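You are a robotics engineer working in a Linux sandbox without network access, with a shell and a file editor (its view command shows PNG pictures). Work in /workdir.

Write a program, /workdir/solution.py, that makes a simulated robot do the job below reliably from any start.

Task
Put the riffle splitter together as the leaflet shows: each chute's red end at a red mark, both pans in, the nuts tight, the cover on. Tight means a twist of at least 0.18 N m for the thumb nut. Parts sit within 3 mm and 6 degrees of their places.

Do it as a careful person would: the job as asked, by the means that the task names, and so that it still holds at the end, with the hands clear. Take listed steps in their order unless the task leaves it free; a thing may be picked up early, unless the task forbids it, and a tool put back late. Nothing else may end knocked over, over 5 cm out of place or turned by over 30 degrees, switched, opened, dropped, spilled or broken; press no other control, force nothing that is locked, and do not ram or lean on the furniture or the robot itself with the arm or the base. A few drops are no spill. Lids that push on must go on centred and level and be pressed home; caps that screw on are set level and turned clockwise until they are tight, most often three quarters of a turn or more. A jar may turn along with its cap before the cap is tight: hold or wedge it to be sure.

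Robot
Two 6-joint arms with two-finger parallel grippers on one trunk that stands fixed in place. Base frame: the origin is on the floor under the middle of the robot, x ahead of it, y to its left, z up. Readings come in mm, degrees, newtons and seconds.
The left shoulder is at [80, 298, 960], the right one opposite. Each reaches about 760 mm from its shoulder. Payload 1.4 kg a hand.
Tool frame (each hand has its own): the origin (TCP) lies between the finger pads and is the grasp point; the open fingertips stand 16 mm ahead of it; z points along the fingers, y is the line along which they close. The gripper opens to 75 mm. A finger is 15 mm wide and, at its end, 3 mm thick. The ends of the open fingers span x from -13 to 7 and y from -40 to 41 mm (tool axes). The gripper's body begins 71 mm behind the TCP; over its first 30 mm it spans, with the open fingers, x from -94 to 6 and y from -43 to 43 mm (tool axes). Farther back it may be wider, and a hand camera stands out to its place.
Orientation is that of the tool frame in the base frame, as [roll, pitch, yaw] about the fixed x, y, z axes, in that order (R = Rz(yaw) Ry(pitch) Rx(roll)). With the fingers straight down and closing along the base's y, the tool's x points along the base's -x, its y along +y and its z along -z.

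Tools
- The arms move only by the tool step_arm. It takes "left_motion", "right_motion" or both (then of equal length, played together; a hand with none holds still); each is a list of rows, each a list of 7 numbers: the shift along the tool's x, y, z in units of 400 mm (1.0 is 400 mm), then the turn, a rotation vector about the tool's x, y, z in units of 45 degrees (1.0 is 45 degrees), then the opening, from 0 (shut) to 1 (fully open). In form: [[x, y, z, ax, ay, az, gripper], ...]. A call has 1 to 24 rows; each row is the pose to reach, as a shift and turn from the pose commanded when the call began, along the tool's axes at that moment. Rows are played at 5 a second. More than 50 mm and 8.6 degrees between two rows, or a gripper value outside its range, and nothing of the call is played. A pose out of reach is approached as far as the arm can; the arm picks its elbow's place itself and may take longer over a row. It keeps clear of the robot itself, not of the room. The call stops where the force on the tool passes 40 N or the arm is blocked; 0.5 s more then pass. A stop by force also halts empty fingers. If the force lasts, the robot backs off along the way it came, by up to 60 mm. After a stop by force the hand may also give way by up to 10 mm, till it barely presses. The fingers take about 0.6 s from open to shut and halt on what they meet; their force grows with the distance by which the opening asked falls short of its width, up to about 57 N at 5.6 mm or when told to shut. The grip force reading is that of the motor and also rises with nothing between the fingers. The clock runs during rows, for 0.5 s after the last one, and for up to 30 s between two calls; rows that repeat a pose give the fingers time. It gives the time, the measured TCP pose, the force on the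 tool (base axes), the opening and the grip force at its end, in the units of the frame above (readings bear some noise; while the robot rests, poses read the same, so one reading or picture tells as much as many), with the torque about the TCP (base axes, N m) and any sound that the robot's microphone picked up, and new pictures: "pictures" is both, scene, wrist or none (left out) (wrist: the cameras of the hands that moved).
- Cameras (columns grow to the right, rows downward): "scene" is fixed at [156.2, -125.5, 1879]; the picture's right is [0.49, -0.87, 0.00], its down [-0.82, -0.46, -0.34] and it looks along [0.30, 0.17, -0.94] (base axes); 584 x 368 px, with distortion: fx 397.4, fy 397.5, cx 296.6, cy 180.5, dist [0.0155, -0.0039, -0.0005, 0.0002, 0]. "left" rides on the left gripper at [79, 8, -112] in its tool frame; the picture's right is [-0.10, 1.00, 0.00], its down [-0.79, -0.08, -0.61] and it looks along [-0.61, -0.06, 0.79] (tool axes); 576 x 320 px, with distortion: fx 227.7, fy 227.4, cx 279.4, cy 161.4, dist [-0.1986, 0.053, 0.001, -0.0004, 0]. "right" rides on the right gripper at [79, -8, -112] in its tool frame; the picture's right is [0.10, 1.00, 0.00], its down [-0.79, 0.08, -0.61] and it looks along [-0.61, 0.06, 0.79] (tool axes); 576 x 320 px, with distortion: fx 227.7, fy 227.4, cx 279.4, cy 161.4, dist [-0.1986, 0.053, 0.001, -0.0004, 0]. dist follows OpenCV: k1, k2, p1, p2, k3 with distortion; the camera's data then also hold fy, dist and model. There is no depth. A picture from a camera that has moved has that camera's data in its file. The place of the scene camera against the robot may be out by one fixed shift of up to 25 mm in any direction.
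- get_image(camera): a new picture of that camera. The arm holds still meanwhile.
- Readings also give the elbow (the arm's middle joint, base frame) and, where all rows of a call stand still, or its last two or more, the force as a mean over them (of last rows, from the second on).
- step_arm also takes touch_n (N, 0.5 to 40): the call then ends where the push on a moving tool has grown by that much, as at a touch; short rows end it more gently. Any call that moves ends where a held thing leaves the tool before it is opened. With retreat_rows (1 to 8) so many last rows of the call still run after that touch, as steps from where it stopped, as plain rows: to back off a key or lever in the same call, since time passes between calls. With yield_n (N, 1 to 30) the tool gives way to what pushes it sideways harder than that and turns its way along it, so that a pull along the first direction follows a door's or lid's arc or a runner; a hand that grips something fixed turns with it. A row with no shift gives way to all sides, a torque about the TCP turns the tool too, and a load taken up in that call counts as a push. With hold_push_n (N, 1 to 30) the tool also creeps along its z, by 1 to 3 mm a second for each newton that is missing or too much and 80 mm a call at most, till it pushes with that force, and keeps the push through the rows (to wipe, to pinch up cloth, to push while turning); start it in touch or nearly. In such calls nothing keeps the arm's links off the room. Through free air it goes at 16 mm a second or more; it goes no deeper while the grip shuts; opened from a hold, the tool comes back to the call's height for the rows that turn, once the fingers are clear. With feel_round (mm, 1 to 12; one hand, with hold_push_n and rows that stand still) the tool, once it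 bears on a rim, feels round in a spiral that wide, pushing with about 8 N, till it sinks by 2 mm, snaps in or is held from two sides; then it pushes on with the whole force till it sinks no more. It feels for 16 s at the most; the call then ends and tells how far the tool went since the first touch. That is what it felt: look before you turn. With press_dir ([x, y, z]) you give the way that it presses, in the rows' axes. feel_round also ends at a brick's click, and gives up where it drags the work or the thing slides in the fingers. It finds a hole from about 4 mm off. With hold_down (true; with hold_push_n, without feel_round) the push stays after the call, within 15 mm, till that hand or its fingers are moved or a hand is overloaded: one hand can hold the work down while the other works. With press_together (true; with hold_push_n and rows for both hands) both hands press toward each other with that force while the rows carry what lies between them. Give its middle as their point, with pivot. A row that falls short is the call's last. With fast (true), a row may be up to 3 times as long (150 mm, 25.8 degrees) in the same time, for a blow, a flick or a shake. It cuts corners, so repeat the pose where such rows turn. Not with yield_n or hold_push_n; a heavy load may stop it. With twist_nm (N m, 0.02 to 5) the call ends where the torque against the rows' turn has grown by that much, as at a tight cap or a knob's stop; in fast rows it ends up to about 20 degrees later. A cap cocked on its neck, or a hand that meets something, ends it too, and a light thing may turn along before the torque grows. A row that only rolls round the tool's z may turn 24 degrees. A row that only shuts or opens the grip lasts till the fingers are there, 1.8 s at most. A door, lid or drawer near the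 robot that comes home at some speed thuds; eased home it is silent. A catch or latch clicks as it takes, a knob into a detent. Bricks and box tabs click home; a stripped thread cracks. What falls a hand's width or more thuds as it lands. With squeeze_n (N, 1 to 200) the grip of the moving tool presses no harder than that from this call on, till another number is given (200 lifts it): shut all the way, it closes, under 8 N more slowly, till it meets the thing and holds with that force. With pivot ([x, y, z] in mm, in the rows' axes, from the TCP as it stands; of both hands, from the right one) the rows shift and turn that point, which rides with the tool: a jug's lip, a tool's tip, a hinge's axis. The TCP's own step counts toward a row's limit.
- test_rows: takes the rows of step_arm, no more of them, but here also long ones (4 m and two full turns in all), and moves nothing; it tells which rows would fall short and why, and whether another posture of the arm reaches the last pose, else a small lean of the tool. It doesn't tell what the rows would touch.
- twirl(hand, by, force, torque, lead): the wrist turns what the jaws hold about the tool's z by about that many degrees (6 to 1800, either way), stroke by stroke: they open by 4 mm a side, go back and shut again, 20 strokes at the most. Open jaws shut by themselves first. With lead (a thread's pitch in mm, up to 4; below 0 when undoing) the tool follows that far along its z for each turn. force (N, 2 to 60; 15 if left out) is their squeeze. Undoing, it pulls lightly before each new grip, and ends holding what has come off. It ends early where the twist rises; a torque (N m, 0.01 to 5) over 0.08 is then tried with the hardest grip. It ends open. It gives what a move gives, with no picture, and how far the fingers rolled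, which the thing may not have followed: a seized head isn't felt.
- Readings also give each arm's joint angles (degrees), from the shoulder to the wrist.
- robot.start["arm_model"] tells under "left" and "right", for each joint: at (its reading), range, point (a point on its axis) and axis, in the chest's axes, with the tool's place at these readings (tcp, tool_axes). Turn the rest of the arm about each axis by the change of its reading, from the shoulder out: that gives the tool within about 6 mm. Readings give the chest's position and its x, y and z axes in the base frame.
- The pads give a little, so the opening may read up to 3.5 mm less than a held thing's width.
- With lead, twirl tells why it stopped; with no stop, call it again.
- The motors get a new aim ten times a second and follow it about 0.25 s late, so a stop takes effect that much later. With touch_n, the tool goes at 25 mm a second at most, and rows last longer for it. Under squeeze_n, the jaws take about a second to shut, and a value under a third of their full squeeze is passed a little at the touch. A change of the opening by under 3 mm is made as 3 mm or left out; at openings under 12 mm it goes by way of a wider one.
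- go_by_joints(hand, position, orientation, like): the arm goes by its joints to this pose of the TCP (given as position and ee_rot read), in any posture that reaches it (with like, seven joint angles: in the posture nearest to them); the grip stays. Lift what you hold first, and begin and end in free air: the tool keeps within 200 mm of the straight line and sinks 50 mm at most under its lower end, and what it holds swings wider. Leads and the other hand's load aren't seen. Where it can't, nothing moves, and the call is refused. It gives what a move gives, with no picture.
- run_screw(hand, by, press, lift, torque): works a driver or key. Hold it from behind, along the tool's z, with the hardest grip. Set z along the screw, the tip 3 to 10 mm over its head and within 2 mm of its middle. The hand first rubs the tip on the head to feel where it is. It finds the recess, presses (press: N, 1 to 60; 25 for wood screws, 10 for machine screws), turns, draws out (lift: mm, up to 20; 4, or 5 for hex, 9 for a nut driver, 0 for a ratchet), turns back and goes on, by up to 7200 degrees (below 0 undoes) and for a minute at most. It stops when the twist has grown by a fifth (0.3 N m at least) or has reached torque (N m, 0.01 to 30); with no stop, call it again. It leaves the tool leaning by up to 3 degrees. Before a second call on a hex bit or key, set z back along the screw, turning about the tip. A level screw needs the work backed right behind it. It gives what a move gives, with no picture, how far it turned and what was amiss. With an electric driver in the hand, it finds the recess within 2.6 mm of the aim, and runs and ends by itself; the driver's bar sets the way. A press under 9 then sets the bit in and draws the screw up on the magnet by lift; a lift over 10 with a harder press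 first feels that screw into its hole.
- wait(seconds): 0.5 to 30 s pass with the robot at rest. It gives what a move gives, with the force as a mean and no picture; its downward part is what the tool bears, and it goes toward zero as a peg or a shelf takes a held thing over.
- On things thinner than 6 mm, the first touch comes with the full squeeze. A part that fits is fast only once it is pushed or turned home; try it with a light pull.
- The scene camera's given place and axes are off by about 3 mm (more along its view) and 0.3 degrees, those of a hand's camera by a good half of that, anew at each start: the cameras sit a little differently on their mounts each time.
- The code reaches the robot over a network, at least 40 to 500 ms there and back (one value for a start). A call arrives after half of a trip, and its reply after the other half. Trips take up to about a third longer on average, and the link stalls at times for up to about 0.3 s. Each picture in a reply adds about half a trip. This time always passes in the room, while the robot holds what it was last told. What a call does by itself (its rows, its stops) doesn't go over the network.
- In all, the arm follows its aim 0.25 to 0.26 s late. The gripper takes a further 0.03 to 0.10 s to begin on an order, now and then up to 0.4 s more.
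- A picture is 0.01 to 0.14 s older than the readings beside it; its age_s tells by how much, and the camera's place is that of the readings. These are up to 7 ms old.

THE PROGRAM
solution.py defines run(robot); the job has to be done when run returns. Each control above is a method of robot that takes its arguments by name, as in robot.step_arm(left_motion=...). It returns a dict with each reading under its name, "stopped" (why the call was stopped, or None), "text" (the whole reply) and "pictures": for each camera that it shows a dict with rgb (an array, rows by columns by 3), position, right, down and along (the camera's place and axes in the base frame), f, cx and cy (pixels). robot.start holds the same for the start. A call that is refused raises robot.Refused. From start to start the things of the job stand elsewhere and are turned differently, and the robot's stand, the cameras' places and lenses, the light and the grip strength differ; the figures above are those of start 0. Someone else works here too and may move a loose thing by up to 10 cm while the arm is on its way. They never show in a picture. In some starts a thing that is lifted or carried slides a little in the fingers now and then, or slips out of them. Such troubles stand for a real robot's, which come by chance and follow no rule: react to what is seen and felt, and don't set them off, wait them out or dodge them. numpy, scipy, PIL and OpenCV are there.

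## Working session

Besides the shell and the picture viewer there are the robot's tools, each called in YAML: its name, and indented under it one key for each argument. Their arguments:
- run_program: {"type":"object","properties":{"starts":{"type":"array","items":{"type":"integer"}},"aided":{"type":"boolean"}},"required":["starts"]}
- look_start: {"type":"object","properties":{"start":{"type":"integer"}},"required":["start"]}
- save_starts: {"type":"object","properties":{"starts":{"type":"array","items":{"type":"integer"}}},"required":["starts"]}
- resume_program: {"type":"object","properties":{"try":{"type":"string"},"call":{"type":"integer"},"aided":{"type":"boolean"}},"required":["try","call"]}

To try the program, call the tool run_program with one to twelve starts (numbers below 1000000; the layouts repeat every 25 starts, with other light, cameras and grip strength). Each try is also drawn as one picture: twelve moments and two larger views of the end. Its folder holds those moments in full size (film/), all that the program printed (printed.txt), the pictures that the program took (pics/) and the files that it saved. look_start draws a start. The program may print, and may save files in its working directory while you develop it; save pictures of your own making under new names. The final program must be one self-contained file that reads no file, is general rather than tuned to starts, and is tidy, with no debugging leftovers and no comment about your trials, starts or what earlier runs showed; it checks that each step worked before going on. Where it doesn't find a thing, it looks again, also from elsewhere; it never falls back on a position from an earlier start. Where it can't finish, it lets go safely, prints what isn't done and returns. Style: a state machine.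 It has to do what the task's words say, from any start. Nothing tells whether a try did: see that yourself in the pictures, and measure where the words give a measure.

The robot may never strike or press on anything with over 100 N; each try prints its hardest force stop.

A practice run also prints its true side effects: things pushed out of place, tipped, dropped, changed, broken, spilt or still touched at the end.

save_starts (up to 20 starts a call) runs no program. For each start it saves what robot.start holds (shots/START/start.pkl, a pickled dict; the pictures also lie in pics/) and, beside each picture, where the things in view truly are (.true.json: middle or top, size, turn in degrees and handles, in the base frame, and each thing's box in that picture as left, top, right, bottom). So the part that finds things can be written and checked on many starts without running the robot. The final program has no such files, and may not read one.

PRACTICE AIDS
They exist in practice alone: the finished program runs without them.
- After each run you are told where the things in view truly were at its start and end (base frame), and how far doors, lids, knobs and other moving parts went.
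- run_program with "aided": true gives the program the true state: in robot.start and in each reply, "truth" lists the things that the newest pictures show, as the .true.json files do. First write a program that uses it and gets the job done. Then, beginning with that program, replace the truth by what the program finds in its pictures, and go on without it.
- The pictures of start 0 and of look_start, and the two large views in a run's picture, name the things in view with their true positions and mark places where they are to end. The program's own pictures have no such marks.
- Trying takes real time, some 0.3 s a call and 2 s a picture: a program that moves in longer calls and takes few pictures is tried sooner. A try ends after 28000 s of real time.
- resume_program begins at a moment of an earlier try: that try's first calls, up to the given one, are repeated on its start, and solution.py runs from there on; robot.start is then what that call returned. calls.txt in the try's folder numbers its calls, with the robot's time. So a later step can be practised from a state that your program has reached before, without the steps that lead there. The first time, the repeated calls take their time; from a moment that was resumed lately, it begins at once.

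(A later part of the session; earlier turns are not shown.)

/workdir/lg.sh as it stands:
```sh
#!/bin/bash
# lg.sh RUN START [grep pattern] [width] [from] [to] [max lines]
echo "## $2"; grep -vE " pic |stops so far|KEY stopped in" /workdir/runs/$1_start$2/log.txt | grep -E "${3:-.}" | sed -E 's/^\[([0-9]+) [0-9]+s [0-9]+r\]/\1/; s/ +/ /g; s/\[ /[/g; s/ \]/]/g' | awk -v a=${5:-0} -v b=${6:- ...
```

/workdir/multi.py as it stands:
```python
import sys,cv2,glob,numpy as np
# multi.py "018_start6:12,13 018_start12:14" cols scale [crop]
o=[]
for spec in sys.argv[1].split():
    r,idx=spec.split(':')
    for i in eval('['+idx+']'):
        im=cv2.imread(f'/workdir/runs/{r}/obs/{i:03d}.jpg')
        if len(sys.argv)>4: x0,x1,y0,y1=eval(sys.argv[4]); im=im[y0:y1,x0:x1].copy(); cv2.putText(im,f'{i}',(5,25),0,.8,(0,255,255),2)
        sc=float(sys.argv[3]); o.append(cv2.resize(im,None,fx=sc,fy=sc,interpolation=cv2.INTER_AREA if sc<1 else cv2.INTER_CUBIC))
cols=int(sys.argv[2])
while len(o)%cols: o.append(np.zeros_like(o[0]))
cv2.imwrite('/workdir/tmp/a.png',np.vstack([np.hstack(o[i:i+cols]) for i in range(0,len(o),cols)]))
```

run_program:
  starts: [104,105,108,124,101,106,110,123]
  aided: true

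```text
start 104: the program ran to its end; ended at 506 s after 135 calls; force stops 0; side effects: none; picture: runs/022_start104/film.png
truly, at the start (base frame, mm): splitter frame middle [561.0, -16.0, 805.0], turned -92.0 degrees; chute middle [414.0, 136.0, 765.0], turned -163.0 degrees; chute middle [435.0, 227.0, 765.0], turned 80.0 degrees; chute middle [449.0, 319.0, 765.0], turned 80.0 degrees; chute middle [392.0, 296.0, 765.0], turned -168.0 degrees; chute middle [419.0, 471.0, 765.0], turned -164.0 degrees; chute middle [514.0, 176.0, 765.0], turned 22.0 degrees; chute middle [534.0, 246.0, 765.0], turned 87.0 degrees; chute middle [528.0, 281.0, 765.0], turned -90.0 degrees; chute middle [527.0, 344.0, 765.0], turned -86.0 degrees; chute middle [536.0, 415.0, 765.0], turned 149.0 degrees; catch pan middle [621.0, 285.0, 761.0], turned -80.0 degrees; catch pan middle [732.0, 314.0, 761.0], turned -97.0 degrees; hopper middle [470.0, -356.0, 763.0], turned -85.0 degrees; dust cover middle [593.0, -320.0, 756.0], turned -90.0 degrees; thumb nut middle [673.0, -209.0, 748.0], turned 166.0 degrees
truly, at the end (base frame, mm): splitter frame middle [558.0, -14.0, 805.0], turned -94.0 degrees; chute middle [414.0, 136.0, 765.0], turned -163.0 degrees; chute middle [435.0, 227.0, 765.0], turned 80.0 degrees; chute middle [449.0, 319.0, 765.0], turned 80.0 degrees; chute middle [392.0, 296.0, 765.0], turned -168.0 degrees; chute middle [419.0, 471.0, 765.0], turned -164.0 degrees; chute middle [514.0, 176.0, 765.0], turned 22.0 degrees; chute middle [534.0, 246.0, 765.0], turned 87.0 degrees; chute middle [528.0, 281.0, 765.0], turned -90.0 degrees; chute middle [527.0, 344.0, 765.0], turned -86.0 degrees; chute middle [580.0, 440.0, 747.0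], turned -74.0 degrees; catch pan middle [619.0, -17.0, 769.0], turned -93.0 degrees; catch pan middle [497.0, -11.0, 769.0], turned -94.0 degrees; hopper middle [470.0, -356.0, 763.0], turned -85.0 degrees; dust cover middle [593.0, -320.0, 756.0], turned -90.0 degrees; thumb nut middle [673.0, -209.0, 748.0], turned 166.0 degrees
capped at 135

start 105: the program ran to its end; ended at 719 s after 185 calls; force stops 1, the hardest at 40 N; side effects: none; picture: runs/022_start105/film.png
truly, at the start (base frame, mm): splitter frame middle [524.0, 16.0, 805.0], turned -91.0 degrees; chute middle [388.0, 205.0, 765.0], turned -166.0 degrees; chute middle [339.0, 257.0, 765.0], turned 168.0 degrees; chute middle [378.0, 325.0, 765.0], turned 179.0 degrees; chute middle [378.0, 419.0, 765.0], turned -83.0 degrees; chute middle [424.0, 463.0, 765.0], turned 87.0 degrees; chute middle [468.0, 200.0, 765.0], turned 60.0 degrees; chute middle [450.0, 260.0, 765.0], turned -7.0 degrees; chute middle [417.0, 330.0, 765.0], turned 11.0 degrees; chute middle [472.0, 371.0, 765.0], turned -98.0 degrees; chute middle [531.0, 455.0, 765.0], turned -81.0 degrees; catch pan middle [584.0, 301.0, 761.0], turned -90.0 degrees; catch pan middle [668.0, 350.0, 761.0], turned -92.0 degrees; hopper middle [409.0, -334.0, 763.0], turned -89.0 degrees; dust cover middle [540.0, -257.0, 756.0], turned -88.0 degrees; thumb nut middle [641.0, -255.0, 748.0], turned -99.0 degrees
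truly, at the end (base frame, mm): splitter frame middle [524.0, 16.0, 805.0], turned -91.0 degrees; chute middle [388.0, 205.0, 765.0], turned -166.0 degrees; chute middle [339.0, 257.0, 765.0], turned 168.0 degrees; chute middle [378.0, 325.0, 765.0], turned 179.0 degrees; chute middle [378.0, 419.0, 765.0], turned -83.0 degrees; chute middle [424.0, 463.0, 765.0], turned 87.0 degrees; chute middle [468.0, 200.0, 765.0], turned 60.0 degrees; chute middle [450.0, 260.0, 765.0], turned -7.0 degrees; chute middle [417.0, 330.0, 765.0], turned 11.0 degrees; chute middle [472.0, 371.0, 765.0], turned -98.0 degrees; chute middle [531.0, 455.0, 765.0], turned -81.0 degrees; catch pan middle [589.0, 13.0, 773.0], turned -93.0 degrees; catch pan middle [463.0, 18.0, 769.0], turned -91.0 degrees; hopper middle [409.0, -334.0, 763.0], turned -89.0 degrees; dust cover middle [540.0, -257.0, 756.0], turned -88.0 degrees; thumb nut middle [641.0, -255.0, 748.0], turned -99.0 degrees
Not done: the far pan is not in place; the chute 1 is not in place; the chute 3 is not in place; the chute 5 is not in place; the chute 7 is not in place; the chute 9 is not in place; the chute 2 is not in place; the chute 4 is not in place; the chute 6 is not in place; the chute 8 is not in place; the chute 10 is not in place; the hopper is not in place; the left nut is not in place; the right nut is not in place; the cover is not in place. Last trouble: no way to fill the seat of the far pan.

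start 108: the program ran to its end; ended at 198 s after 61 calls; force stops 0; side effects: none; picture: runs/022_start108/film.png
truly, at the start (base frame, mm): splitter frame middle [508.0, -20.0, 805.0], turned -90.0 degrees; chute middle [405.0, 190.0, 765.0], turned 94.0 degrees; chute middle [395.0, 230.0, 765.0], turned 94.0 degrees; chute middle [335.0, 258.0, 765.0], turned -179.0 degrees; chute middle [398.0, 301.0, 765.0], turned -73.0 degrees; chute middle [367.0, 353.0, 765.0], turned -83.0 degrees; chute middle [537.0, 176.0, 765.0], turned -112.0 degrees; chute middle [490.0, 235.0, 765.0], turned 61.0 degrees; chute middle [491.0, 283.0, 765.0], turned -92.0 degrees; chute middle [465.0, 362.0, 765.0], turned -80.0 degrees; chute middle [476.0, 423.0, 765.0], turned -51.0 degrees; catch pan middle [570.0, 322.0, 761.0], turned -92.0 degrees; catch pan middle [661.0, 335.0, 761.0], turned -98.0 degrees; hopper middle [386.0, -421.0, 763.0], turned 87.0 degrees; dust cover middle [526.0, -334.0, 756.0], turned -100.0 degrees; thumb nut middle [595.0, -200.0, 748.0], turned -14.0 degrees
truly, at the end (base frame, mm): splitter frame middle [508.0, -20.0, 805.0], turned -90.0 degrees; chute middle [405.0, 190.0, 765.0], turned 94.0 degrees; chute middle [395.0, 230.0, 765.0], turned 94.0 degrees; chute middle [335.0, 258.0, 765.0], turned -179.0 degrees; chute middle [398.0, 301.0, 765.0], turned -73.0 degrees; chute middle [367.0, 353.0, 765.0], turned -83.0 degrees; chute middle [537.0, 176.0, 765.0], turned -112.0 degrees; chute middle [490.0, 235.0, 765.0], turned 61.0 degrees; chute middle [491.0, 283.0, 765.0], turned -92.0 degrees; chute middle [465.0, 362.0, 765.0], turned -80.0 degrees; chute middle [476.0, 423.0, 765.0], turned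 -51.0 degrees; catch pan middle [569.0, -22.0, 769.0], turned -90.0 degrees; catch pan middle [447.0, -19.0, 769.0], turned -90.0 degrees; hopper middle [386.0, -421.0, 763.0], turned 87.0 degrees; dust cover middle [526.0, -334.0, 756.0], turned -100.0 degrees; thumb nut middle [595.0, -200.0, 748.0], turned -14.0 degrees
capped at 61

start 124: the program ran to its end; ended at 297 s after 87 calls; force stops 0; side effects: none; picture: runs/022_start124/film.png
truly, at the start (base frame, mm): splitter frame middle [532.0, -14.0, 805.0], turned -101.0 degrees; chute middle [457.0, 169.0, 765.0], turned -85.0 degrees; chute middle [467.0, 232.0, 765.0], turned 122.0 degrees; chute middle [380.0, 333.0, 765.0], turned 166.0 degrees; chute middle [437.0, 301.0, 765.0], turned -86.0 degrees; chute middle [482.0, 386.0, 765.0], turned -31.0 degrees; chute middle [559.0, 176.0, 765.0], turned -74.0 degrees; chute middle [535.0, 222.0, 765.0], turned -66.0 degrees; chute middle [539.0, 266.0, 765.0], turned -83.0 degrees; chute middle [545.0, 319.0, 765.0], turned -49.0 degrees; chute middle [549.0, 445.0, 765.0], turned -135.0 degrees; catch pan middle [628.0, 300.0, 761.0], turned -87.0 degrees; catch pan middle [740.0, 306.0, 761.0], turned -83.0 degrees; hopper middle [443.0, -336.0, 763.0], turned -90.0 degrees; dust cover middle [566.0, -321.0, 756.0], turned 86.0 degrees; thumb nut middle [703.0, -368.0, 748.0], turned 56.0 degrees
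truly, at the end (base frame, mm): splitter frame middle [532.0, -14.0, 805.0], turned -101.0 degrees; chute middle [457.0, 169.0, 765.0], turned -85.0 degrees; chute middle [467.0, 232.0, 765.0], turned 122.0 degrees; chute middle [380.0, 333.0, 765.0], turned 166.0 degrees; chute middle [437.0, 301.0, 765.0], turned -86.0 degrees; chute middle [482.0, 386.0, 765.0], turned -31.0 degrees; chute middle [559.0, 176.0, 765.0], turned -74.0 degrees; chute middle [535.0, 222.0, 765.0], turned -66.0 degrees; chute middle [539.0, 266.0, 765.0], turned -83.0 degrees; chute middle [545.0, 319.0, 765.0], turned -49.0 degrees; chute middle [549.0, 445.0, 765.0], turned -135.0 degrees; catch pan middle [593.0, -26.0, 769.0], turned -100.0 degrees; catch pan middle [472.0, -3.0, 769.0], turned -101.0 degrees; hopper middle [443.0, -336.0, 763.0], turned -90.0 degrees; dust cover middle [566.0, -321.0, 756.0], turned 86.0 degrees; thumb nut middle [703.0, -368.0, 748.0], turned 56.0 degrees
capped at 87

start 101: the program ran to its end; ended at 258 s after 70 calls; force stops 0; side effects: none; picture: runs/022_start101/film.png
truly, at the start (base frame, mm): splitter frame middle [500.0, -49.0, 805.0], turned 102.0 degrees; chute middle [387.0, 136.0, 765.0], turned -88.0 degrees; chute middle [381.0, 182.0, 765.0], turned 69.0 degrees; chute middle [397.0, 235.0, 765.0], turned 89.0 degrees; chute middle [371.0, 282.0, 765.0], turned -103.0 degrees; chute middle [407.0, 358.0, 765.0], turned -84.0 degrees; chute middle [520.0, 139.0, 765.0], turned -83.0 degrees; chute middle [601.0, 137.0, 765.0], turned 91.0 degrees; chute middle [472.0, 245.0, 765.0], turned -87.0 degrees; chute middle [482.0, 286.0, 765.0], turned -85.0 degrees; chute middle [512.0, 355.0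, 765.0], turned 178.0 degrees; catch pan middle [580.0, 260.0, 761.0], turned -80.0 degrees; catch pan middle [689.0, 309.0, 761.0], turned 84.0 degrees; hopper middle [392.0, -404.0, 763.0], turned -90.0 degrees; dust cover middle [519.0, -450.0, 756.0], turned -82.0 degrees; thumb nut middle [573.0, -268.0, 748.0], turned -137.0 degrees
truly, at the end (base frame, mm): splitter frame middle [500.0, -49.0, 805.0], turned 102.0 degrees; chute middle [387.0, 136.0, 765.0], turned -88.0 degrees; chute middle [381.0, 182.0, 765.0], turned 69.0 degrees; chute middle [397.0, 235.0, 765.0], turned 89.0 degrees; chute middle [371.0, 282.0, 765.0], turned -103.0 degrees; chute middle [407.0, 358.0, 765.0], turned -84.0 degrees; chute middle [453.0, 169.0, 765.0], turned -8.0 degrees; chute middle [601.0, 137.0, 765.0], turned 91.0 degrees; chute middle [472.0, 245.0, 765.0], turned -87.0 degrees; chute middle [482.0, 286.0, 765.0], turned -85.0 degrees; chute middle [512.0, 355.0, 765.0], turned 178.0 degrees; catch pan middle [560.0, -38.0, 769.0], turned -79.0 degrees; catch pan middle [440.0, -62.0, 769.0], turned 101.0 degrees; hopper middle [392.0, -404.0, 763.0], turned -90.0 degrees; dust cover middle [519.0, -450.0, 756.0], turned -82.0 degrees; thumb nut middle [573.0, -268.0, 748.0], turned -137.0 degrees
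truly, parts that move: brown sample box lid flap turns from 90 (shut) to 0 (open) degrees: 0 at the start, 0 to 0 on the way, 0 at the end; brown sample box left lid wing turns from 90 (shut) to 0 (open) degrees: 0 at the start, 0 to 0 on the way, 0 at the end; brown sample box lid turns from 90 (shut) to 0 (open) degrees: 0 at the start, 0 to 0 on the way, 0 at the end; brown sample box right lid wing turns from 90 (shut) to 0 (open) degrees: 0 at the start, 0 to 0 on the way, 0 at the end; brown sample box left back ear turns from 90 (shut) to 0 (open) degrees: 0 at the start, 0 to 0 on the way, 0 at the end
capped at 70

start 106: the program ran to its end; ended at 193 s after 57 calls; force stops 0; side effects: none; picture: runs/022_start106/film.png
truly, at the start (base frame, mm): splitter frame middle [502.0, -76.0, 805.0], turned 92.0 degrees; chute middle [430.0, 138.0, 765.0], turned -85.0 degrees; chute middle [378.0, 170.0, 765.0], turned 88.0 degrees; chute middle [393.0, 213.0, 765.0], turned 65.0 degrees; chute middle [410.0, 268.0, 765.0], turned -65.0 degrees; chute middle [445.0, 386.0, 765.0], turned 109.0 degrees; chute middle [532.0, 108.0, 765.0], turned -88.0 degrees; chute middle [482.0, 195.0, 765.0], turned -79.0 degrees; chute middle [478.0, 231.0, 765.0], turned -90.0 degrees; chute middle [484.0, 298.0, 765.0], turned 101.0 degrees; chute middle [514.0, 382.0, 765.0], turned -72.0 degrees; catch pan middle [564.0, 229.0, 761.0], turned -88.0 degrees; catch pan middle [691.0, 249.0, 761.0], turned -53.0 degrees; hopper middle [408.0, -401.0, 763.0], turned -93.0 degrees; dust cover middle [543.0, -403.0, 756.0], turned -97.0 degrees; thumb nut middle [682.0, -316.0, 748.0], turned -93.0 degrees
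truly, at the end (base frame, mm): splitter frame middle [502.0, -76.0, 805.0], turned 92.0 degrees; chute middle [430.0, 138.0, 765.0], turned -85.0 degrees; chute middle [378.0, 170.0, 765.0], turned 88.0 degrees; chute middle [393.0, 213.0, 765.0], turned 65.0 degrees; chute middle [410.0, 268.0, 765.0], turned -65.0 degrees; chute middle [445.0, 386.0, 765.0], turned 109.0 degrees; chute middle [532.0, 108.0, 765.0], turned -88.0 degrees; chute middle [482.0, 195.0, 765.0], turned -79.0 degrees; chute middle [478.0, 231.0, 765.0], turned -90.0 degrees; chute middle [484.0, 298.0, 765.0], turned 101.0 degrees; chute middle [514.0, 382.0, 765.0], turned -72.0 degrees; catch pan middle [563.0, -76.0, 769.0], turned -88.0 degrees; catch pan middle [441.0, -78.0, 769.0], turned -89.0 degrees; hopper middle [408.0, -401.0, 763.0], turned -93.0 degrees; dust cover middle [543.0, -403.0, 756.0], turned -97.0 degrees; thumb nut middle [682.0, -316.0, 748.0], turned -93.0 degrees
capped at 57

start 110: the program ran to its end; ended at 208 s after 60 calls; force stops 0; side effects: none; picture: runs/022_start110/film.png
truly, at the start (base frame, mm): splitter frame middle [489.0, -77.0, 805.0], turned -85.0 degrees; chute middle [383.0, 128.0, 765.0], turned 41.0 degrees; chute middle [393.0, 183.0, 765.0], turned 90.0 degrees; chute middle [371.0, 224.0, 765.0], turned 114.0 degrees; chute middle [420.0, 295.0, 765.0], turned -21.0 degrees; chute middle [365.0, 360.0, 765.0], turned 60.0 degrees; chute middle [592.0, 117.0, 765.0], turned 124.0 degrees; chute middle [500.0, 174.0, 765.0], turned 16.0 degrees; chute middle [487.0, 230.0, 765.0], turned -98.0 degrees; chute middle [480.0, 277.0, 765.0], turned 51.0 degrees; chute middle [574.0, 366.0, 765.0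], turned 101.0 degrees; catch pan middle [577.0, 248.0, 761.0], turned -92.0 degrees; catch pan middle [714.0, 242.0, 761.0], turned -88.0 degrees; hopper middle [408.0, -395.0, 763.0], turned -95.0 degrees; dust cover middle [543.0, -405.0, 756.0], turned -95.0 degrees; thumb nut middle [724.0, -324.0, 748.0], turned -86.0 degrees
truly, at the end (base frame, mm): splitter frame middle [489.0, -77.0, 805.0], turned -85.0 degrees; chute middle [383.0, 128.0, 765.0], turned 41.0 degrees; chute middle [393.0, 183.0, 765.0], turned 90.0 degrees; chute middle [371.0, 224.0, 765.0], turned 114.0 degrees; chute middle [420.0, 295.0, 765.0], turned -21.0 degrees; chute middle [365.0, 360.0, 765.0], turned 60.0 degrees; chute middle [592.0, 117.0, 765.0], turned 125.0 degrees; chute middle [500.0, 174.0, 765.0], turned 16.0 degrees; chute middle [487.0, 230.0, 765.0], turned -98.0 degrees; chute middle [480.0, 277.0, 765.0], turned 51.0 degrees; chute middle [574.0, 366.0, 765.0], turned 101.0 degrees; catch pan middle [550.0, -73.0, 769.0], turned -85.0 degrees; catch pan middle [428.0, -84.0, 769.0], turned -85.0 degrees; hopper middle [408.0, -395.0, 763.0], turned -95.0 degrees; dust cover middle [543.0, -405.0, 756.0], turned -95.0 degrees; thumb nut middle [724.0, -324.0, 748.0], turned -86.0 degrees
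capped at 60

start 123: the program ran to its end; ended at 300 s after 78 calls; force stops 0; side effects: none; picture: runs/022_start123/film.png
truly, at the start (base frame, mm): splitter frame middle [505.0, -81.0, 805.0], turned -85.0 degrees; chute middle [426.0, 102.0, 765.0], turned -82.0 degrees; chute middle [407.0, 207.0, 765.0], turned 86.0 degrees; chute middle [350.0, 123.0, 765.0], turned 40.0 degrees; chute middle [384.0, 282.0, 765.0], turned -119.0 degrees; chute middle [431.0, 380.0, 765.0], turned 14.0 degrees; chute middle [505.0, 117.0, 765.0], turned -178.0 degrees; chute middle [560.0, 101.0, 765.0], turned 113.0 degrees; chute middle [481.0, 242.0, 765.0], turned -80.0 degrees; chute middle [470.0, 293.0, 765.0], turned -101.0 degrees; chute middle [472.0, 360.0, 765.0], turned 180.0 degrees; catch pan middle [570.0, 279.0, 761.0], turned -85.0 degrees; catch pan middle [700.0, 275.0, 761.0], turned -91.0 degrees; hopper middle [386.0, -390.0, 763.0], turned -90.0 degrees; dust cover middle [534.0, -360.0, 756.0], turned -80.0 degrees; thumb nut middle [725.0, -310.0, 748.0], turned 13.0 degrees
truly, at the end (base frame, mm): splitter frame middle [505.0, -81.0, 805.0], turned -85.0 degrees; chute middle [426.0, 102.0, 765.0], turned -82.0 degrees; chute middle [407.0, 207.0, 765.0], turned 86.0 degrees; chute middle [350.0, 123.0, 765.0], turned 40.0 degrees; chute middle [384.0, 282.0, 765.0], turned -119.0 degrees; chute middle [431.0, 380.0, 765.0], turned 14.0 degrees; chute middle [505.0, 117.0, 765.0], turned -178.0 degrees; chute middle [568.0, 132.0, 765.0], turned 91.0 degrees; chute middle [481.0, 242.0, 765.0], turned -80.0 degrees; chute middle [470.0, 293.0, 765.0], turned -101.0 degrees; chute middle [472.0, 360.0,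 765.0], turned 180.0 degrees; catch pan middle [566.0, -76.0, 769.0], turned -85.0 degrees; catch pan middle [444.0, -86.0, 769.0], turned -85.0 degrees; hopper middle [386.0, -390.0, 763.0], turned -90.0 degrees; dust cover middle [534.0, -360.0, 756.0], turned -80.0 degrees; thumb nut middle [725.0, -310.0, 748.0], turned 13.0 degrees
capped at 78
```

```bash
cd /workdir; ./lg.sh 022 105 "MOVE|front|rear|seat|pushed|TROUBLE|held|LOST|TRUE|STOP|push|refit" 135 0 190 130
```

```text
## 105
16 MOVE pan [608. 301. 0.] left to far pan cost 5.5 lean 30 along 78.0
24 held [5.3 -0.8 3.5 -0.8 0.5 2.1] 140 0.53
24 TRUE [66.4 290.8 55.] yaw 1.5 tilt 1 | err [-9.5 1.4 4.1] yaw 3.2 tilt 0.3
25 held [8.6 0.8 2.2 1.8 0.3 3.1] 67 0.85
25 TRUE [77.2 70. 68.] yaw -3.5 tilt 9 | err [-6. -0.7 2.4] yaw -0.0 tilt 10.6
27 refit pan 34 0.41 35 0.43
27 held [8.5 0.8 2. 2. 0.7 3.2] 34 0.41
27 TRUE [69.9 79.9 51.] yaw -2.5 tilt 7 | err [-5.5 -0.8 3.1] yaw 0.3 tilt 8.8
28 held [8.2 0.9 1.9 2.1 1.1 3.2] 41 0.56
28 TRUE [68.1 73.8 42.] yaw -5.5 tilt 6 | err [-5.8 -0.3 2.] yaw -2.3 tilt 7.9
28 front [1.9 0.2 -3.9 0.1 0.9 2.2] 4.1
29 refit pan 44 0.45 47 0.51
29 held [8. 0.9 1.7 2.1 1.4 3.1] 44 0.45
29 TRUE [71.1 73.9 39.] yaw -2.5 tilt 3 | err [-5.3 -0.4 2.] yaw 0.3 tilt 3.8
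29 rear [-5.3 2.4 -7.2 1. 0.7 -0.3] 7.3 18.7
32 refit pan 64 0.22 63 0.59
32 refit pan 63 0.59 45 0.4
32 refit pan 63 0.59 41 0.46
32 refit pan 63 0.59 50 0.44
32 refit pan 63 0.59 63 0.62
32 refit pan 63 0.59 37 0.51
32 refit pan 63 0.59 44 0.41
32 refit pan 63 0.59 38 0.53
32 seat far pan [1.8 74.4 19.1 5.2 3.8 1.8] 63 0.59 29.0
32 TRUE [72.1 73.9 37.] yaw -2.5 tilt 0 | err [-7.7 -1.4 10.4] yaw 1.8 tilt 6.4
33 refit pan 59 0.56 58 0.69
33 refit pan 59 0.56 40 0.5
33 refit pan 59 0.56 44 0.48
33 refit pan 59 0.56 49 0.47
33 refit pan 59 0.56 62 0.63
33 refit pan 59 0.56 38 0.5
33 refit pan 59 0.56 37 0.54
33 refit pan 59 0.56 37 0.57
33 seat far pan [1.5 75.5 18.8 5.6 4. 1.8] 59 0.56 29.4
33 TRUE [72.1 73.9 37.] yaw -2.5 tilt 0 | err [-7.9 -0.4 10.] yaw 1.8 tilt 6.9
34 seat far pan [2. 76.3 17.2 5.4 2.7 1.7] 55 0.84 26.9
34 TRUE [72.1 73.9 37.] yaw -2.5 tilt 0 | err [-7.8 0.5 8.5] yaw 1.7 tilt 6.1
34 seat far pan [2. 76.3 17.2 5.4 2.7 1.7] 55 0.84 26.9
34 TRUE [72.1 73.9 37.] yaw -2.5 tilt 0 | err [-7.8 0.5 8.5] yaw 1.7 tilt 6.1
34 TROUBLE the pan is not in its seat
34 MOVE pan [610. 88. 25.] left to far pan cost 7.4 lean 30 along 78.0
40 held [2.5 1.4 -3.4 2.2 -1.3 1.4] 83 0.69
40 TRUE [80.1 75.1 65.] yaw 2.5 tilt 5 | err [-16.1 -1.9 9.7] yaw 4.3 tilt 7.0
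41 held [1.8 0.9 -3.9 1.6 -0.7 1.4] 64 0.69
41 TRUE [85. 76.3 58.] yaw -1.5 tilt 7 | err [-16.5 -0.9 9.] yaw 0.4 tilt 7.6
43 refit pan 30 0.37 31 0.45
43 held [1.9 1.3 -4.7 2.1 -0.1 1.7] 30 0.37
43 TRUE [81. 78.1 47.] yaw -1.5 tilt 9 | err [-17.4 -0.7 7.2] yaw 0.1 tilt 8.8
44 held [1. 0.7 -3.5 1.3 0.2 1.4] 28 0.54
44 TRUE [81.2 68.2 42.] yaw -4.5 tilt 7 | err [-18.3 -0.2 7.3] yaw -2.8 tilt 6.2
44 front [1.9 5.5 -12.7 1.9 1.4 2.7] 12.3
45 held [1.6 1.2 -4.7 2.1 0.2 1.8] 31 0.52
45 TRUE [83.9 81.2 48.] yaw 0.5 tilt 9 | err [-16.8 -1.8 7.] yaw 1.6 tilt 9.2
46 held [1.4 0.8 -3.9 1.5 0.4 1.7] 32 0.53
46 TRUE [80.2 68.1 42.] yaw -4.5 tilt 7 | err [-17.2 0.6 6.1] yaw -3.0 tilt 6.0
46 front [2.1 5. -11.6 2.1 1.4 2.9] 11.3
47 held [1.7 1. -4.4 1.9 0.1 1.8] 31 0.52
47 TRUE [82.9 80.2 48.] yaw -1.5 tilt 9 | err [-17.3 -1.3 7.1] yaw -0.1 tilt 8.8
48 refit pan 30 0.47 33 0.52
48 held [1.1 0.6 -3.7 1.3 0.4 1.4] 30 0.47
48 TRUE [82.2 69.2 42.] yaw -4.5 tilt 7 | err [-18. -0.3 6.6] yaw -2.9 tilt 6.1
48 front [0.6 4.8 -11.9 2. 1.6 2.8] 11.7
49 refit pan 34 0.44 34 0.44
49 held [1.8 1.2 -4.8 2. 0.2 1.8] 34 0.44
49 TRUE [86.9 80.3 50.] yaw 0.5 tilt 9 | err [-16.8 -0.9 6.4] yaw 2.1 tilt 8.7
51 refit pan 33 0.45 33 0.58
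51 held [0.9 0.4 -3.3 1.1 0.6 1.4] 33 0.45
51 TRUE [77.2 68. 41.] yaw -5.5 tilt 6 | err [-17.7 0.1 6.8] yaw -3.9 tilt 5.4
51 front [7.2 5.7 -12.3 2.7 0.9 3.8] 11.5
51 TROUBLE the pan does not go into its bay
53 MOVE pan [604. 83. 60.] left to far pan cost 5.4 lean 31 along 78.0
54 held [1.5 0.8 -4.1 1.6 0.5 1.8] 58 0.57
54 TRUE [87. 79.3 57.] yaw -1.5 tilt 9 | err [-17.6 -1.3 8.7] yaw 0.3 tilt 8.5
55 refit pan 30 0.43 30 0.43
55 held [2. 1.2 -5. 2.2 0.8 2.2] 30 0.43
55 TRUE [81. 78.1 47.] yaw -1.5 tilt 10 | err [-16.9 -0.8 6.9] yaw 0.6 tilt 9.1
56 refit pan 28 0.46 32 0.5
56 held [1.8 1. -4.7 2. 0.6 2.] 28 0.46
56 TRUE [81.3 66.2 42.] yaw -4.5 tilt 8 | err [-17.2 0.6 6.2] yaw -2.5 tilt 6.9
56 front [-0. 6.8 -11. 1.4 2.2 2.4] 10.8
57 held [1.8 0.9 -4.7 1.8 0.4 2.] 36 0.53
57 TRUE [84. 77.2 53.] yaw -1.5 tilt 10 | err [-16.8 -0.5 6.5] yaw 0.8 tilt 8.2
59 held [1.3 0.7 -4.3 1.5 0.2 1.7] 30 0.53
59 TRUE [80.2 68.1 42.] yaw -5.5 tilt 7 | err [-16.7 1.1 5.4] yaw -3.2 tilt 6.3
59 front [1.8 4.5 -10.4 1.8 1.7 3.1] 10.3
60 refit pan 31 0.42 31 0.45
60 held [1.2 0.9 -4.7 1.8 0.6 1.9] 31 0.42
60 TRUE [84. 79.2 48.] yaw -1.5 tilt 9 | err [-17.4 -0.7 7.2] yaw -0.1 tilt 8.5
61 refit pan 32 0.44 34 0.65
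61 held [-4. 0.2 -2.4 0.9 2. 1.1] 34 0.65
61 TRUE [81.2 69.1 42.] yaw -4.5 tilt 7 | err [-21.9 0.2 7.7] yaw -2.9 tilt 5.6
61 front [6.3 4.2 -13.6 2.4 0. 2.9] 13.1
62 refit pan 31 0.39 32 0.44
62 held [-4.6 -0.1 -0.8 0.4 1.4 1.] 31 0.39
62 TRUE [89.9 81.4 48.] yaw 0.5 tilt 10 | err [-23. -3.2 10.] yaw 1.7 tilt 7.3
65 held [-5.6 -0.4 0.2 -0.1 2.1 0.8] 30 0.6
65 TRUE [87.3 66.3 43.] yaw -4.5 tilt 9 | err [-23.2 0. 7.7] yaw -3.2 tilt 5.9
65 front [1.1 7.1 -14.9 2.3 1.9 3.1] 14.5
65 TROUBLE the pan does not go into its bay
67 MOVE pan [610. 81. 61.] left to far pan cost 5.6 lean 32 along 78.0
68 held [-5.2 0.3 -1.5 1. 1.4 0.9] 54 0.54
68 TRUE [94. 77.5 55.] yaw -1.5 tilt 11 | err [-24.6 -2. 10.2] yaw -0.3 tilt 9.2
69 held [-5.4 0.4 -1.5 1.1 1.6 1.2] 30 0.5
69 TRUE [90.9 80.4 50.] yaw 0.5 tilt 12 | err [-24.7 -2.2 8.4] yaw 1.1 tilt 9.4
71 held [-6.8 -0.6 0.8 -0.4 1.9 0.4] 30 0.63
71 TRUE [89.3 65.4 43.] yaw -4.5 tilt 9 | err [-24.9 0.2 9.1] yaw -3.3 tilt 5.3
71 front [1. 7.8 -17.4 2.9 1.9 3.2] 16.8
72 refit pan 30 0.4 30 0.4
72 held [-7.5 -0.8 1.5 -0.8 1.7 -0.1] 30 0.4
72 TRUE [92.1 73.4 46.] yaw -0.5 tilt 9 | err [-26.2 -2.4 10.4] yaw -0.2 tilt 5.7
75 refit pan 34 0.44 34 0.53
75 held [-8.6 -1.3 3. -1.7 2. -0.6] 34 0.44
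75 TRUE [94.1 75.5 46.] yaw -2.5 tilt 10 | err [-27.1 -1.7 9.5] yaw -2.9 tilt 6.6
75 front [-2.5 -1.1 -17.7 1.8 2.5 2.7] 18.7
76 refit pan 28 0.32 30 0.4
76 held [-8.6 -1.2 2.8 -1.6 1.9 -0.6] 28 0.32
76 TRUE [92.1 74.4 48.] yaw -1.5 tilt 10 | err [-26.4 -2. 9.6] yaw -1.3 tilt 7.3
79 refit pan 29 0.41 31 0.55
79 held [-9.3 -1.5 3.8 -2.2 2.2 -0.9] 29 0.41
79 TRUE [94.1 73.5 46.] yaw -1.5 tilt 10 | err [-26.7 -1.4 9.1] yaw -2.2 tilt 7.1
79 front [-3.9 0.4 -16.7 1.2 2.1 2.] 17.3
80 refit pan 30 0.4 29 0.52
80 held [-9.6 -2. 5. -3.1 2.1 -1.] 30 0.4
80 TRUE [93.1 74.5 46.] yaw 0.5 tilt 9 | err [-27.3 -2.7 10.3] yaw 0.4 tilt 5.3
84 refit pan 25 0.32 25 0.4
84 held [-9.9 -1.9 4.9 -3. 2.4 -1.1] 25 0.32
84 TRUE [99.1 73.6 49.] yaw -1.5 tilt 12 | err [-27.7 -2.3 8.8] yaw -2.4 tilt 8.3
84 front [-8.2 0.6 -18.2 0.4 3.5 2.1] 19.4
84 TROUBLE the pan does not go into its bay
86 MOVE pan [618. 91. 70.] left to [596. 302.] cost 2.9 lean 32 along 0.0
```

```bash
cd /workdir; grep -E "pic |take" runs/022_start105/log.txt | sed -n 1,32p | cut -c1-170
```

```text
[3 11s 19r] pic 1 fix fr:246/0.80
[4 14s 26r] pic 2 fix fr:190/0.88
[5 18s 33r] pic 3 fix fr:224/0.79
[7 28s 47r] pic 4 fix fr:241/0.83
[8 32s 53r] pic 5 fix fr:182/0.82
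[9 36s 59r] pic 6 fix fr:222/0.80
[10 41s 64r] pic 7 look_at fr:228/0.86
[11 46s 71r] pic 8 look_at fr:25/0.96 co:25/1.00
[12 50s 78r] pic 9 look_at fr:57/0.88 ho:109/0.79 co:88/0.99 nu:16/0.94 nu:15/1.00
[14 58s 92r] pic 10 look_at fr:235/0.86 ho:5/1.00 co:37/0.95 ch:39/0.62 nu:12/1.00
[15 63s 101r] pic 11 look_at fr:25/1.00
[16 68s 110r] pic 12 look_at fr:25/0.96 ch:19/0.68 ch:42/0.64 ch:20/0.85 ch:40/0.65 ch:21/0.81 ch:17/0.47 ch:31/0.58 pa:45/0.73 pa:91/0.55
[17 76s 120r] pic 13 confirm fr:12/1.00 ch:55/0.84 pa:63/0.71 pa:162/0.50
[19 81s 129r] pic 14 take fr:4/0.75 ch:53/0.87 pa:72/0.76 pa:159/0.45
[23 91s 143r]   take [-0.9 -0.6  0.7  0.3  0.5  0. ] width 2.6 159 0.45
[24 93s 150r] pic 15 look_at_load fr:5/1.00 ch:47/0.83 pa:38/0.55 pa:140/0.53
[25 97s 160r] pic 16 look_at_load fr:54/0.94 nu:8/0.38 pa:115/0.63 pa:67/0.85
[27 106s 182r] pic 17 look_at_load fr:48/0.88 pa:118/0.61 pa:34/0.41
[28 110s 195r] pic 18 look_at_load fr:36/0.83 pa:103/0.61 pa:41/0.56
[29 114s 208r] pic 19 look_at_load fr:23/0.83 pa:103/0.58 pa:44/0.45
[31 119s 216r] pic 20 do_check fr:40/0.95 nu:14/0.64 pa:111/0.59 pa:47/0.49
[32 124s 223r] pic 21 do_check fr:180/0.87 ho:99/0.37 co:10/0.30 ch:9/0.33 nu:16/1.00 pa:12/1.00 pa:64/0.22
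[33 128s 229r] pic 22 do_check fr:229/0.79 ho:111/0.61 co:29/0.97 nu:16/1.00 nu:14/1.00 pa:28/0.61 pa:59/0.56
[34 133s 235r] pic 23 do_check fr:202/0.84 nu:9/1.00 nu:15/0.80 ch:10/0.80 pa:96/0.57 pa:55/0.84
[35 138s 243r] pic 24 confirm fr:65/0.85 pa:105/0.58 pa:65/0.74
[38 147s 250r] pic 25 take fr:46/0.87 pa:115/0.53 pa:49/0.29
[39 149s 252r]   take [-1.4  1.2 -1.6 -0.1 -0.8 -0.1] width 2.7 49 0.29
[40 151s 255r] pic 26 look_at_load fr:65/0.95 pa:105/0.59 pa:83/0.69
[41 153s 259r] pic 27 look_at_load fr:50/0.98 nu:5/1.00 pa:114/0.59 pa:64/0.69
[43 161s 267r] pic 28 look_at_load fr:52/0.92 nu:6/0.33 pa:115/0.57 pa:30/0.37
[44 166s 272r] pic 29 look_at_load fr:48/0.90 nu:5/0.80 pa:105/0.61 pa:28/0.54
[45 170s 277r] pic 30 look_at_load fr:45/0.91 pa:115/0.58 pa:31/0.52
```

```bash
cd /workdir; python multi.py "022_start105:14,15,16,17,23,28" 2 0.85
```

```text
(no output)
```

View /workdir/tmp/a.png

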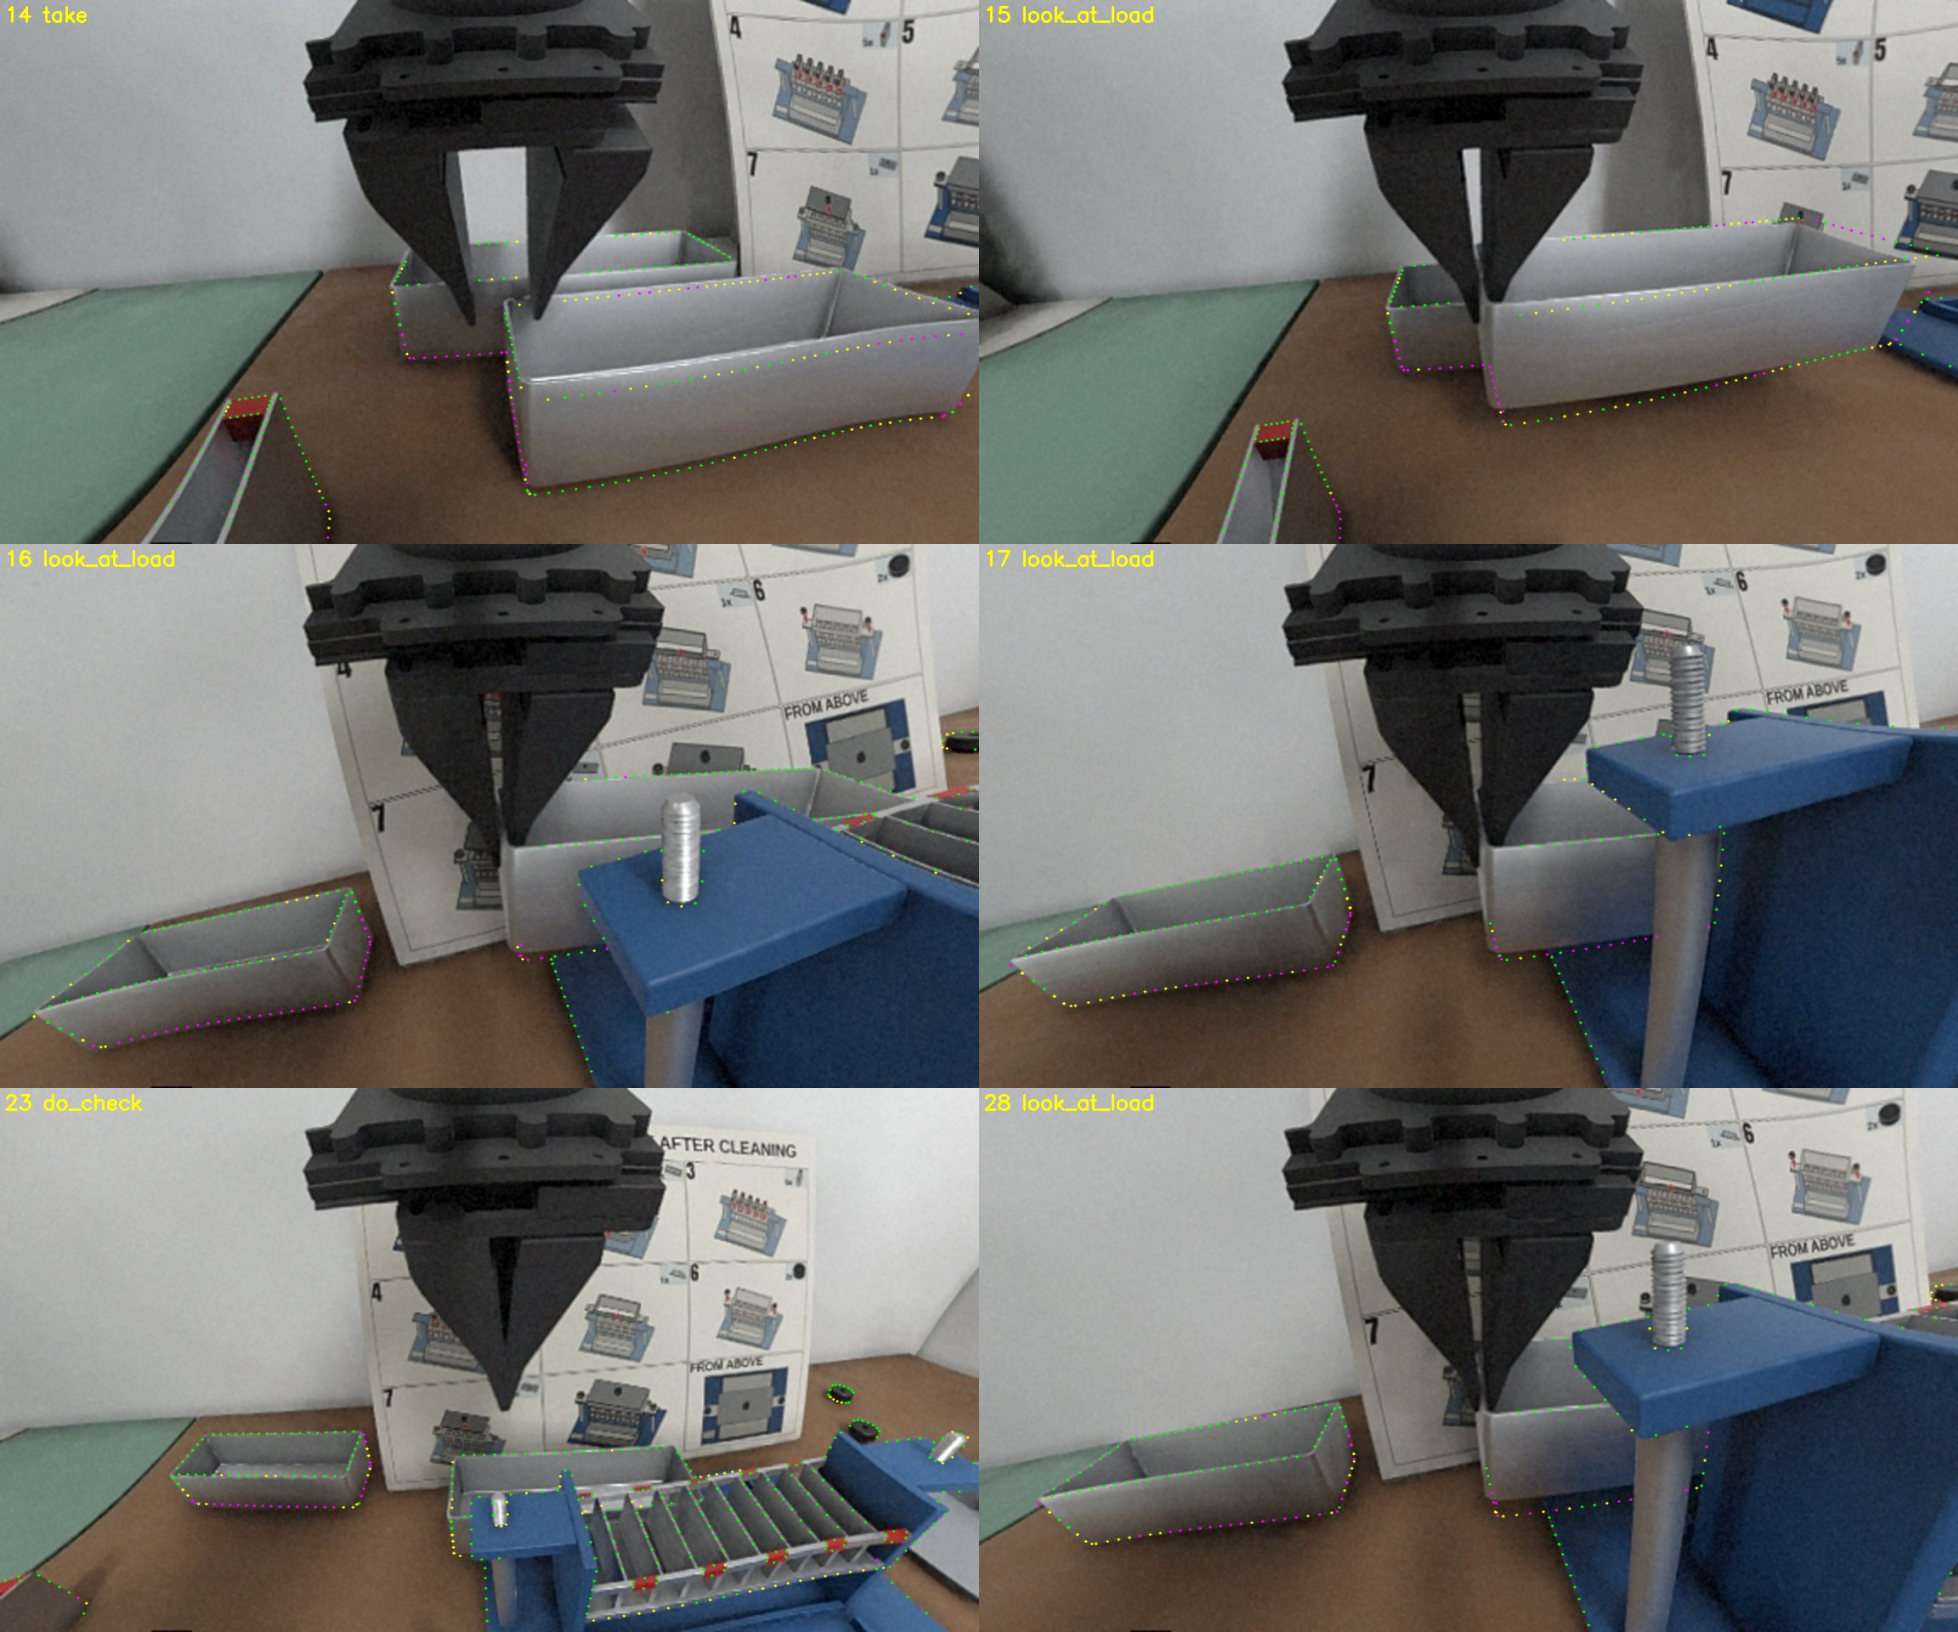

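```bash
cd /workdir; sed -n 60,100p src/e_view.py; sed -n 1,30p src/b_shape.py; grep -n "LOWER" -B3 -A12 src/b_shape.py | sed -n 20,75p
```

```text
    def rays(self, pixels):
        xy = cv2.undistortPointsIter(np.asarray(pixels, float).reshape(-1, 1, 2), self.lens, self.dist, None, None,
                                     (cv2.TERM_CRITERIA_COUNT, 20, 0)).reshape(-1, 2)
        return unit(np.c_[xy, np.ones(len(xy))])

    def sample(self, image, pixels):
        return cv2.remap(image, pixels.astype(np.float32), None, cv2.INTER_LINEAR, borderMode=cv2.BORDER_REPLICATE)

    def material_at(self, pixels):
        return cv2.remap(self.materials, pixels.astype(np.float32), None, cv2.INTER_NEAREST)

    def open_at(self, pixels):
        """Whether pixels lie in the picture and clear of the hand."""
        inside = ((pixels > 2) & (pixels < np.array(self.size) - 3)).all(-1)
        return inside & (self.sample(self.free, np.clip(pixels, -1, 1e4).reshape(len(pixels), -1, 2))
                         .reshape(inside.shape) > 2.5)

    def responses(self, pixels, normals, kinds, reach, masked):
        """Offsets along the normals, and how much the picture looks like an edge of each kind there."""
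        steps = np.arange(-reach - 3, reach + 3.1, 0.5)
        grid = pixels[:, None] + (steps + BLUR_BIAS[kinds, None])[..., None] * normals[:, None]
        along = normals[:, None, ::-1] * [1, -1]
        colours = sum(self.sample(self.light, grid + k * along) for k in (-2, -0.7, 0.7, 2)) / 4
        level = (gaussian_filter1d(colours.mean(-1), 4, axis=1) + 10) * 1.76
        signal = np.einsum('nsc,nc->ns', colours, MIXES[kinds])
        soft = gaussian_filter1d(signal, 0.8, axis=1)
        ridge = np.minimum(gaussian_filter1d(signal, 1.6, axis=1, order=2) * -12,
                           3 * (soft - np.maximum(np.roll(soft, 4, 1), np.roll(soft, -4, 1))))
        step = gaussian_filter1d(signal, 1.4, axis=1, order=1) * -6
        response = np.select([kinds[:, None] == RIDGE, kinds[:, None] == RIM], [ridge, np.maximum(ridge, 0.7 * np.abs(step))], step) / level
        return steps, response * (self.open_at(grid) if masked else 1)

    def find_edges(self, pixels, normals, kinds, sigma, masked):
        """Offset along each normal, and strength, of the edge of that kind which is both strong and near."""
        steps, response = self.responses(pixels, normals, kinds, np.ceil(2.5 * sigma.max()), masked)
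        offsets, left, middle, right = steps[6:-6], response[:, 5:-7], response[:, 6:-6], response[:, 7:-5]
        score = np.where((middle >= left) & (middle > right), np.sqrt(middle.clip(0, 0.6)), 0)
        at = (score * np.exp(-0.5 * (offsets / sigma[:, None]) ** 2)).argmax(1)
        a, b, c, s = (v[np.arange(len(at)), at] for v in (left, middle, right, score))
        return offsets[at] + 0.25 * (a - c) / np.minimum(a - 2 * b + c, -1e-6) * (s > 0), b * (s > 0)

# ---------------------------------------------------------------- shapes

NOTHING, BLUE, STEEL, BLACK, BENCH, RED = range(6)      # materials
HUE, REDNESS, DARK, RIDGE, RIM = range(5)               # what marks an edge in a picture
FACES = ((0, 3, 2, 1), (4, 5, 6, 7), (0, 1, 5, 4), (1, 2, 6, 5), (2, 3, 7, 6), (3, 0, 4, 7))
PLANES = 10
LOWER = 'lower'                                         # an outline without the top edges


class Shape:
    """Convex solids, and the edges and bright rims on them that a camera can follow."""

    def __init__(self, grain=9):
        self.grain = grain
        self.planes = np.zeros((0, PLANES, 4))
        self.materials = np.zeros(0, int)
        self.edges, self.rims, self.rods = [], [], []
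        self.skin = np.zeros((0, 3))

    def _solid(self, planes, material, skin):
        planes = planes + planes[:1] * (PLANES - len(planes))
        self.planes = np.concatenate([self.planes, [planes]])
        self.materials = np.append(self.materials, material)
        self.skin = np.vstack([self.skin, skin])
        self.low, self.high = self.skin.min(0), self.skin.max(0)
        self.middle = (self.low + self.high) / 2
        self.radius = np.linalg.norm(self.skin - self.middle, axis=1).max() + 1

    def block(self, corners, material, outline=True):
46-            self.edges += [(c[i], c[j], n[0], n[1], material) for (i, j), n in sides.items()
47:                           if outline != LOWER or i < 4]
48-
49-    def box(self, xs, ys, zs, material, outline=True):
50-        ring = ((0, 0), (1, 0), (1, 1), (0, 1))
51-        self.block([(xs[i], ys[j], z) for z in zs for i, j in ring], material, outline)
52-
53-    def rod(self, a, b, radius, material, outline=True):
54-        a, b = np.array(a, float), np.array(b, float)
55-        w = unit(b - a)
56-        u = unit(np.cross(w, EX if abs(w[0]) < 0.9 else EY))
57-        ring = [np.cos(t) * u + np.sin(t) * np.cross(w, u) for t in np.arange(8) * np.pi / 4]
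58-        planes = [[*n, n @ a + radius * 0.97] for n in ring] + [[*w, w @ b], [*-w, -w @ a]]
59-        stops = np.linspace(a, b, int(np.linalg.norm(b - a) / self.grain) + 2)
```

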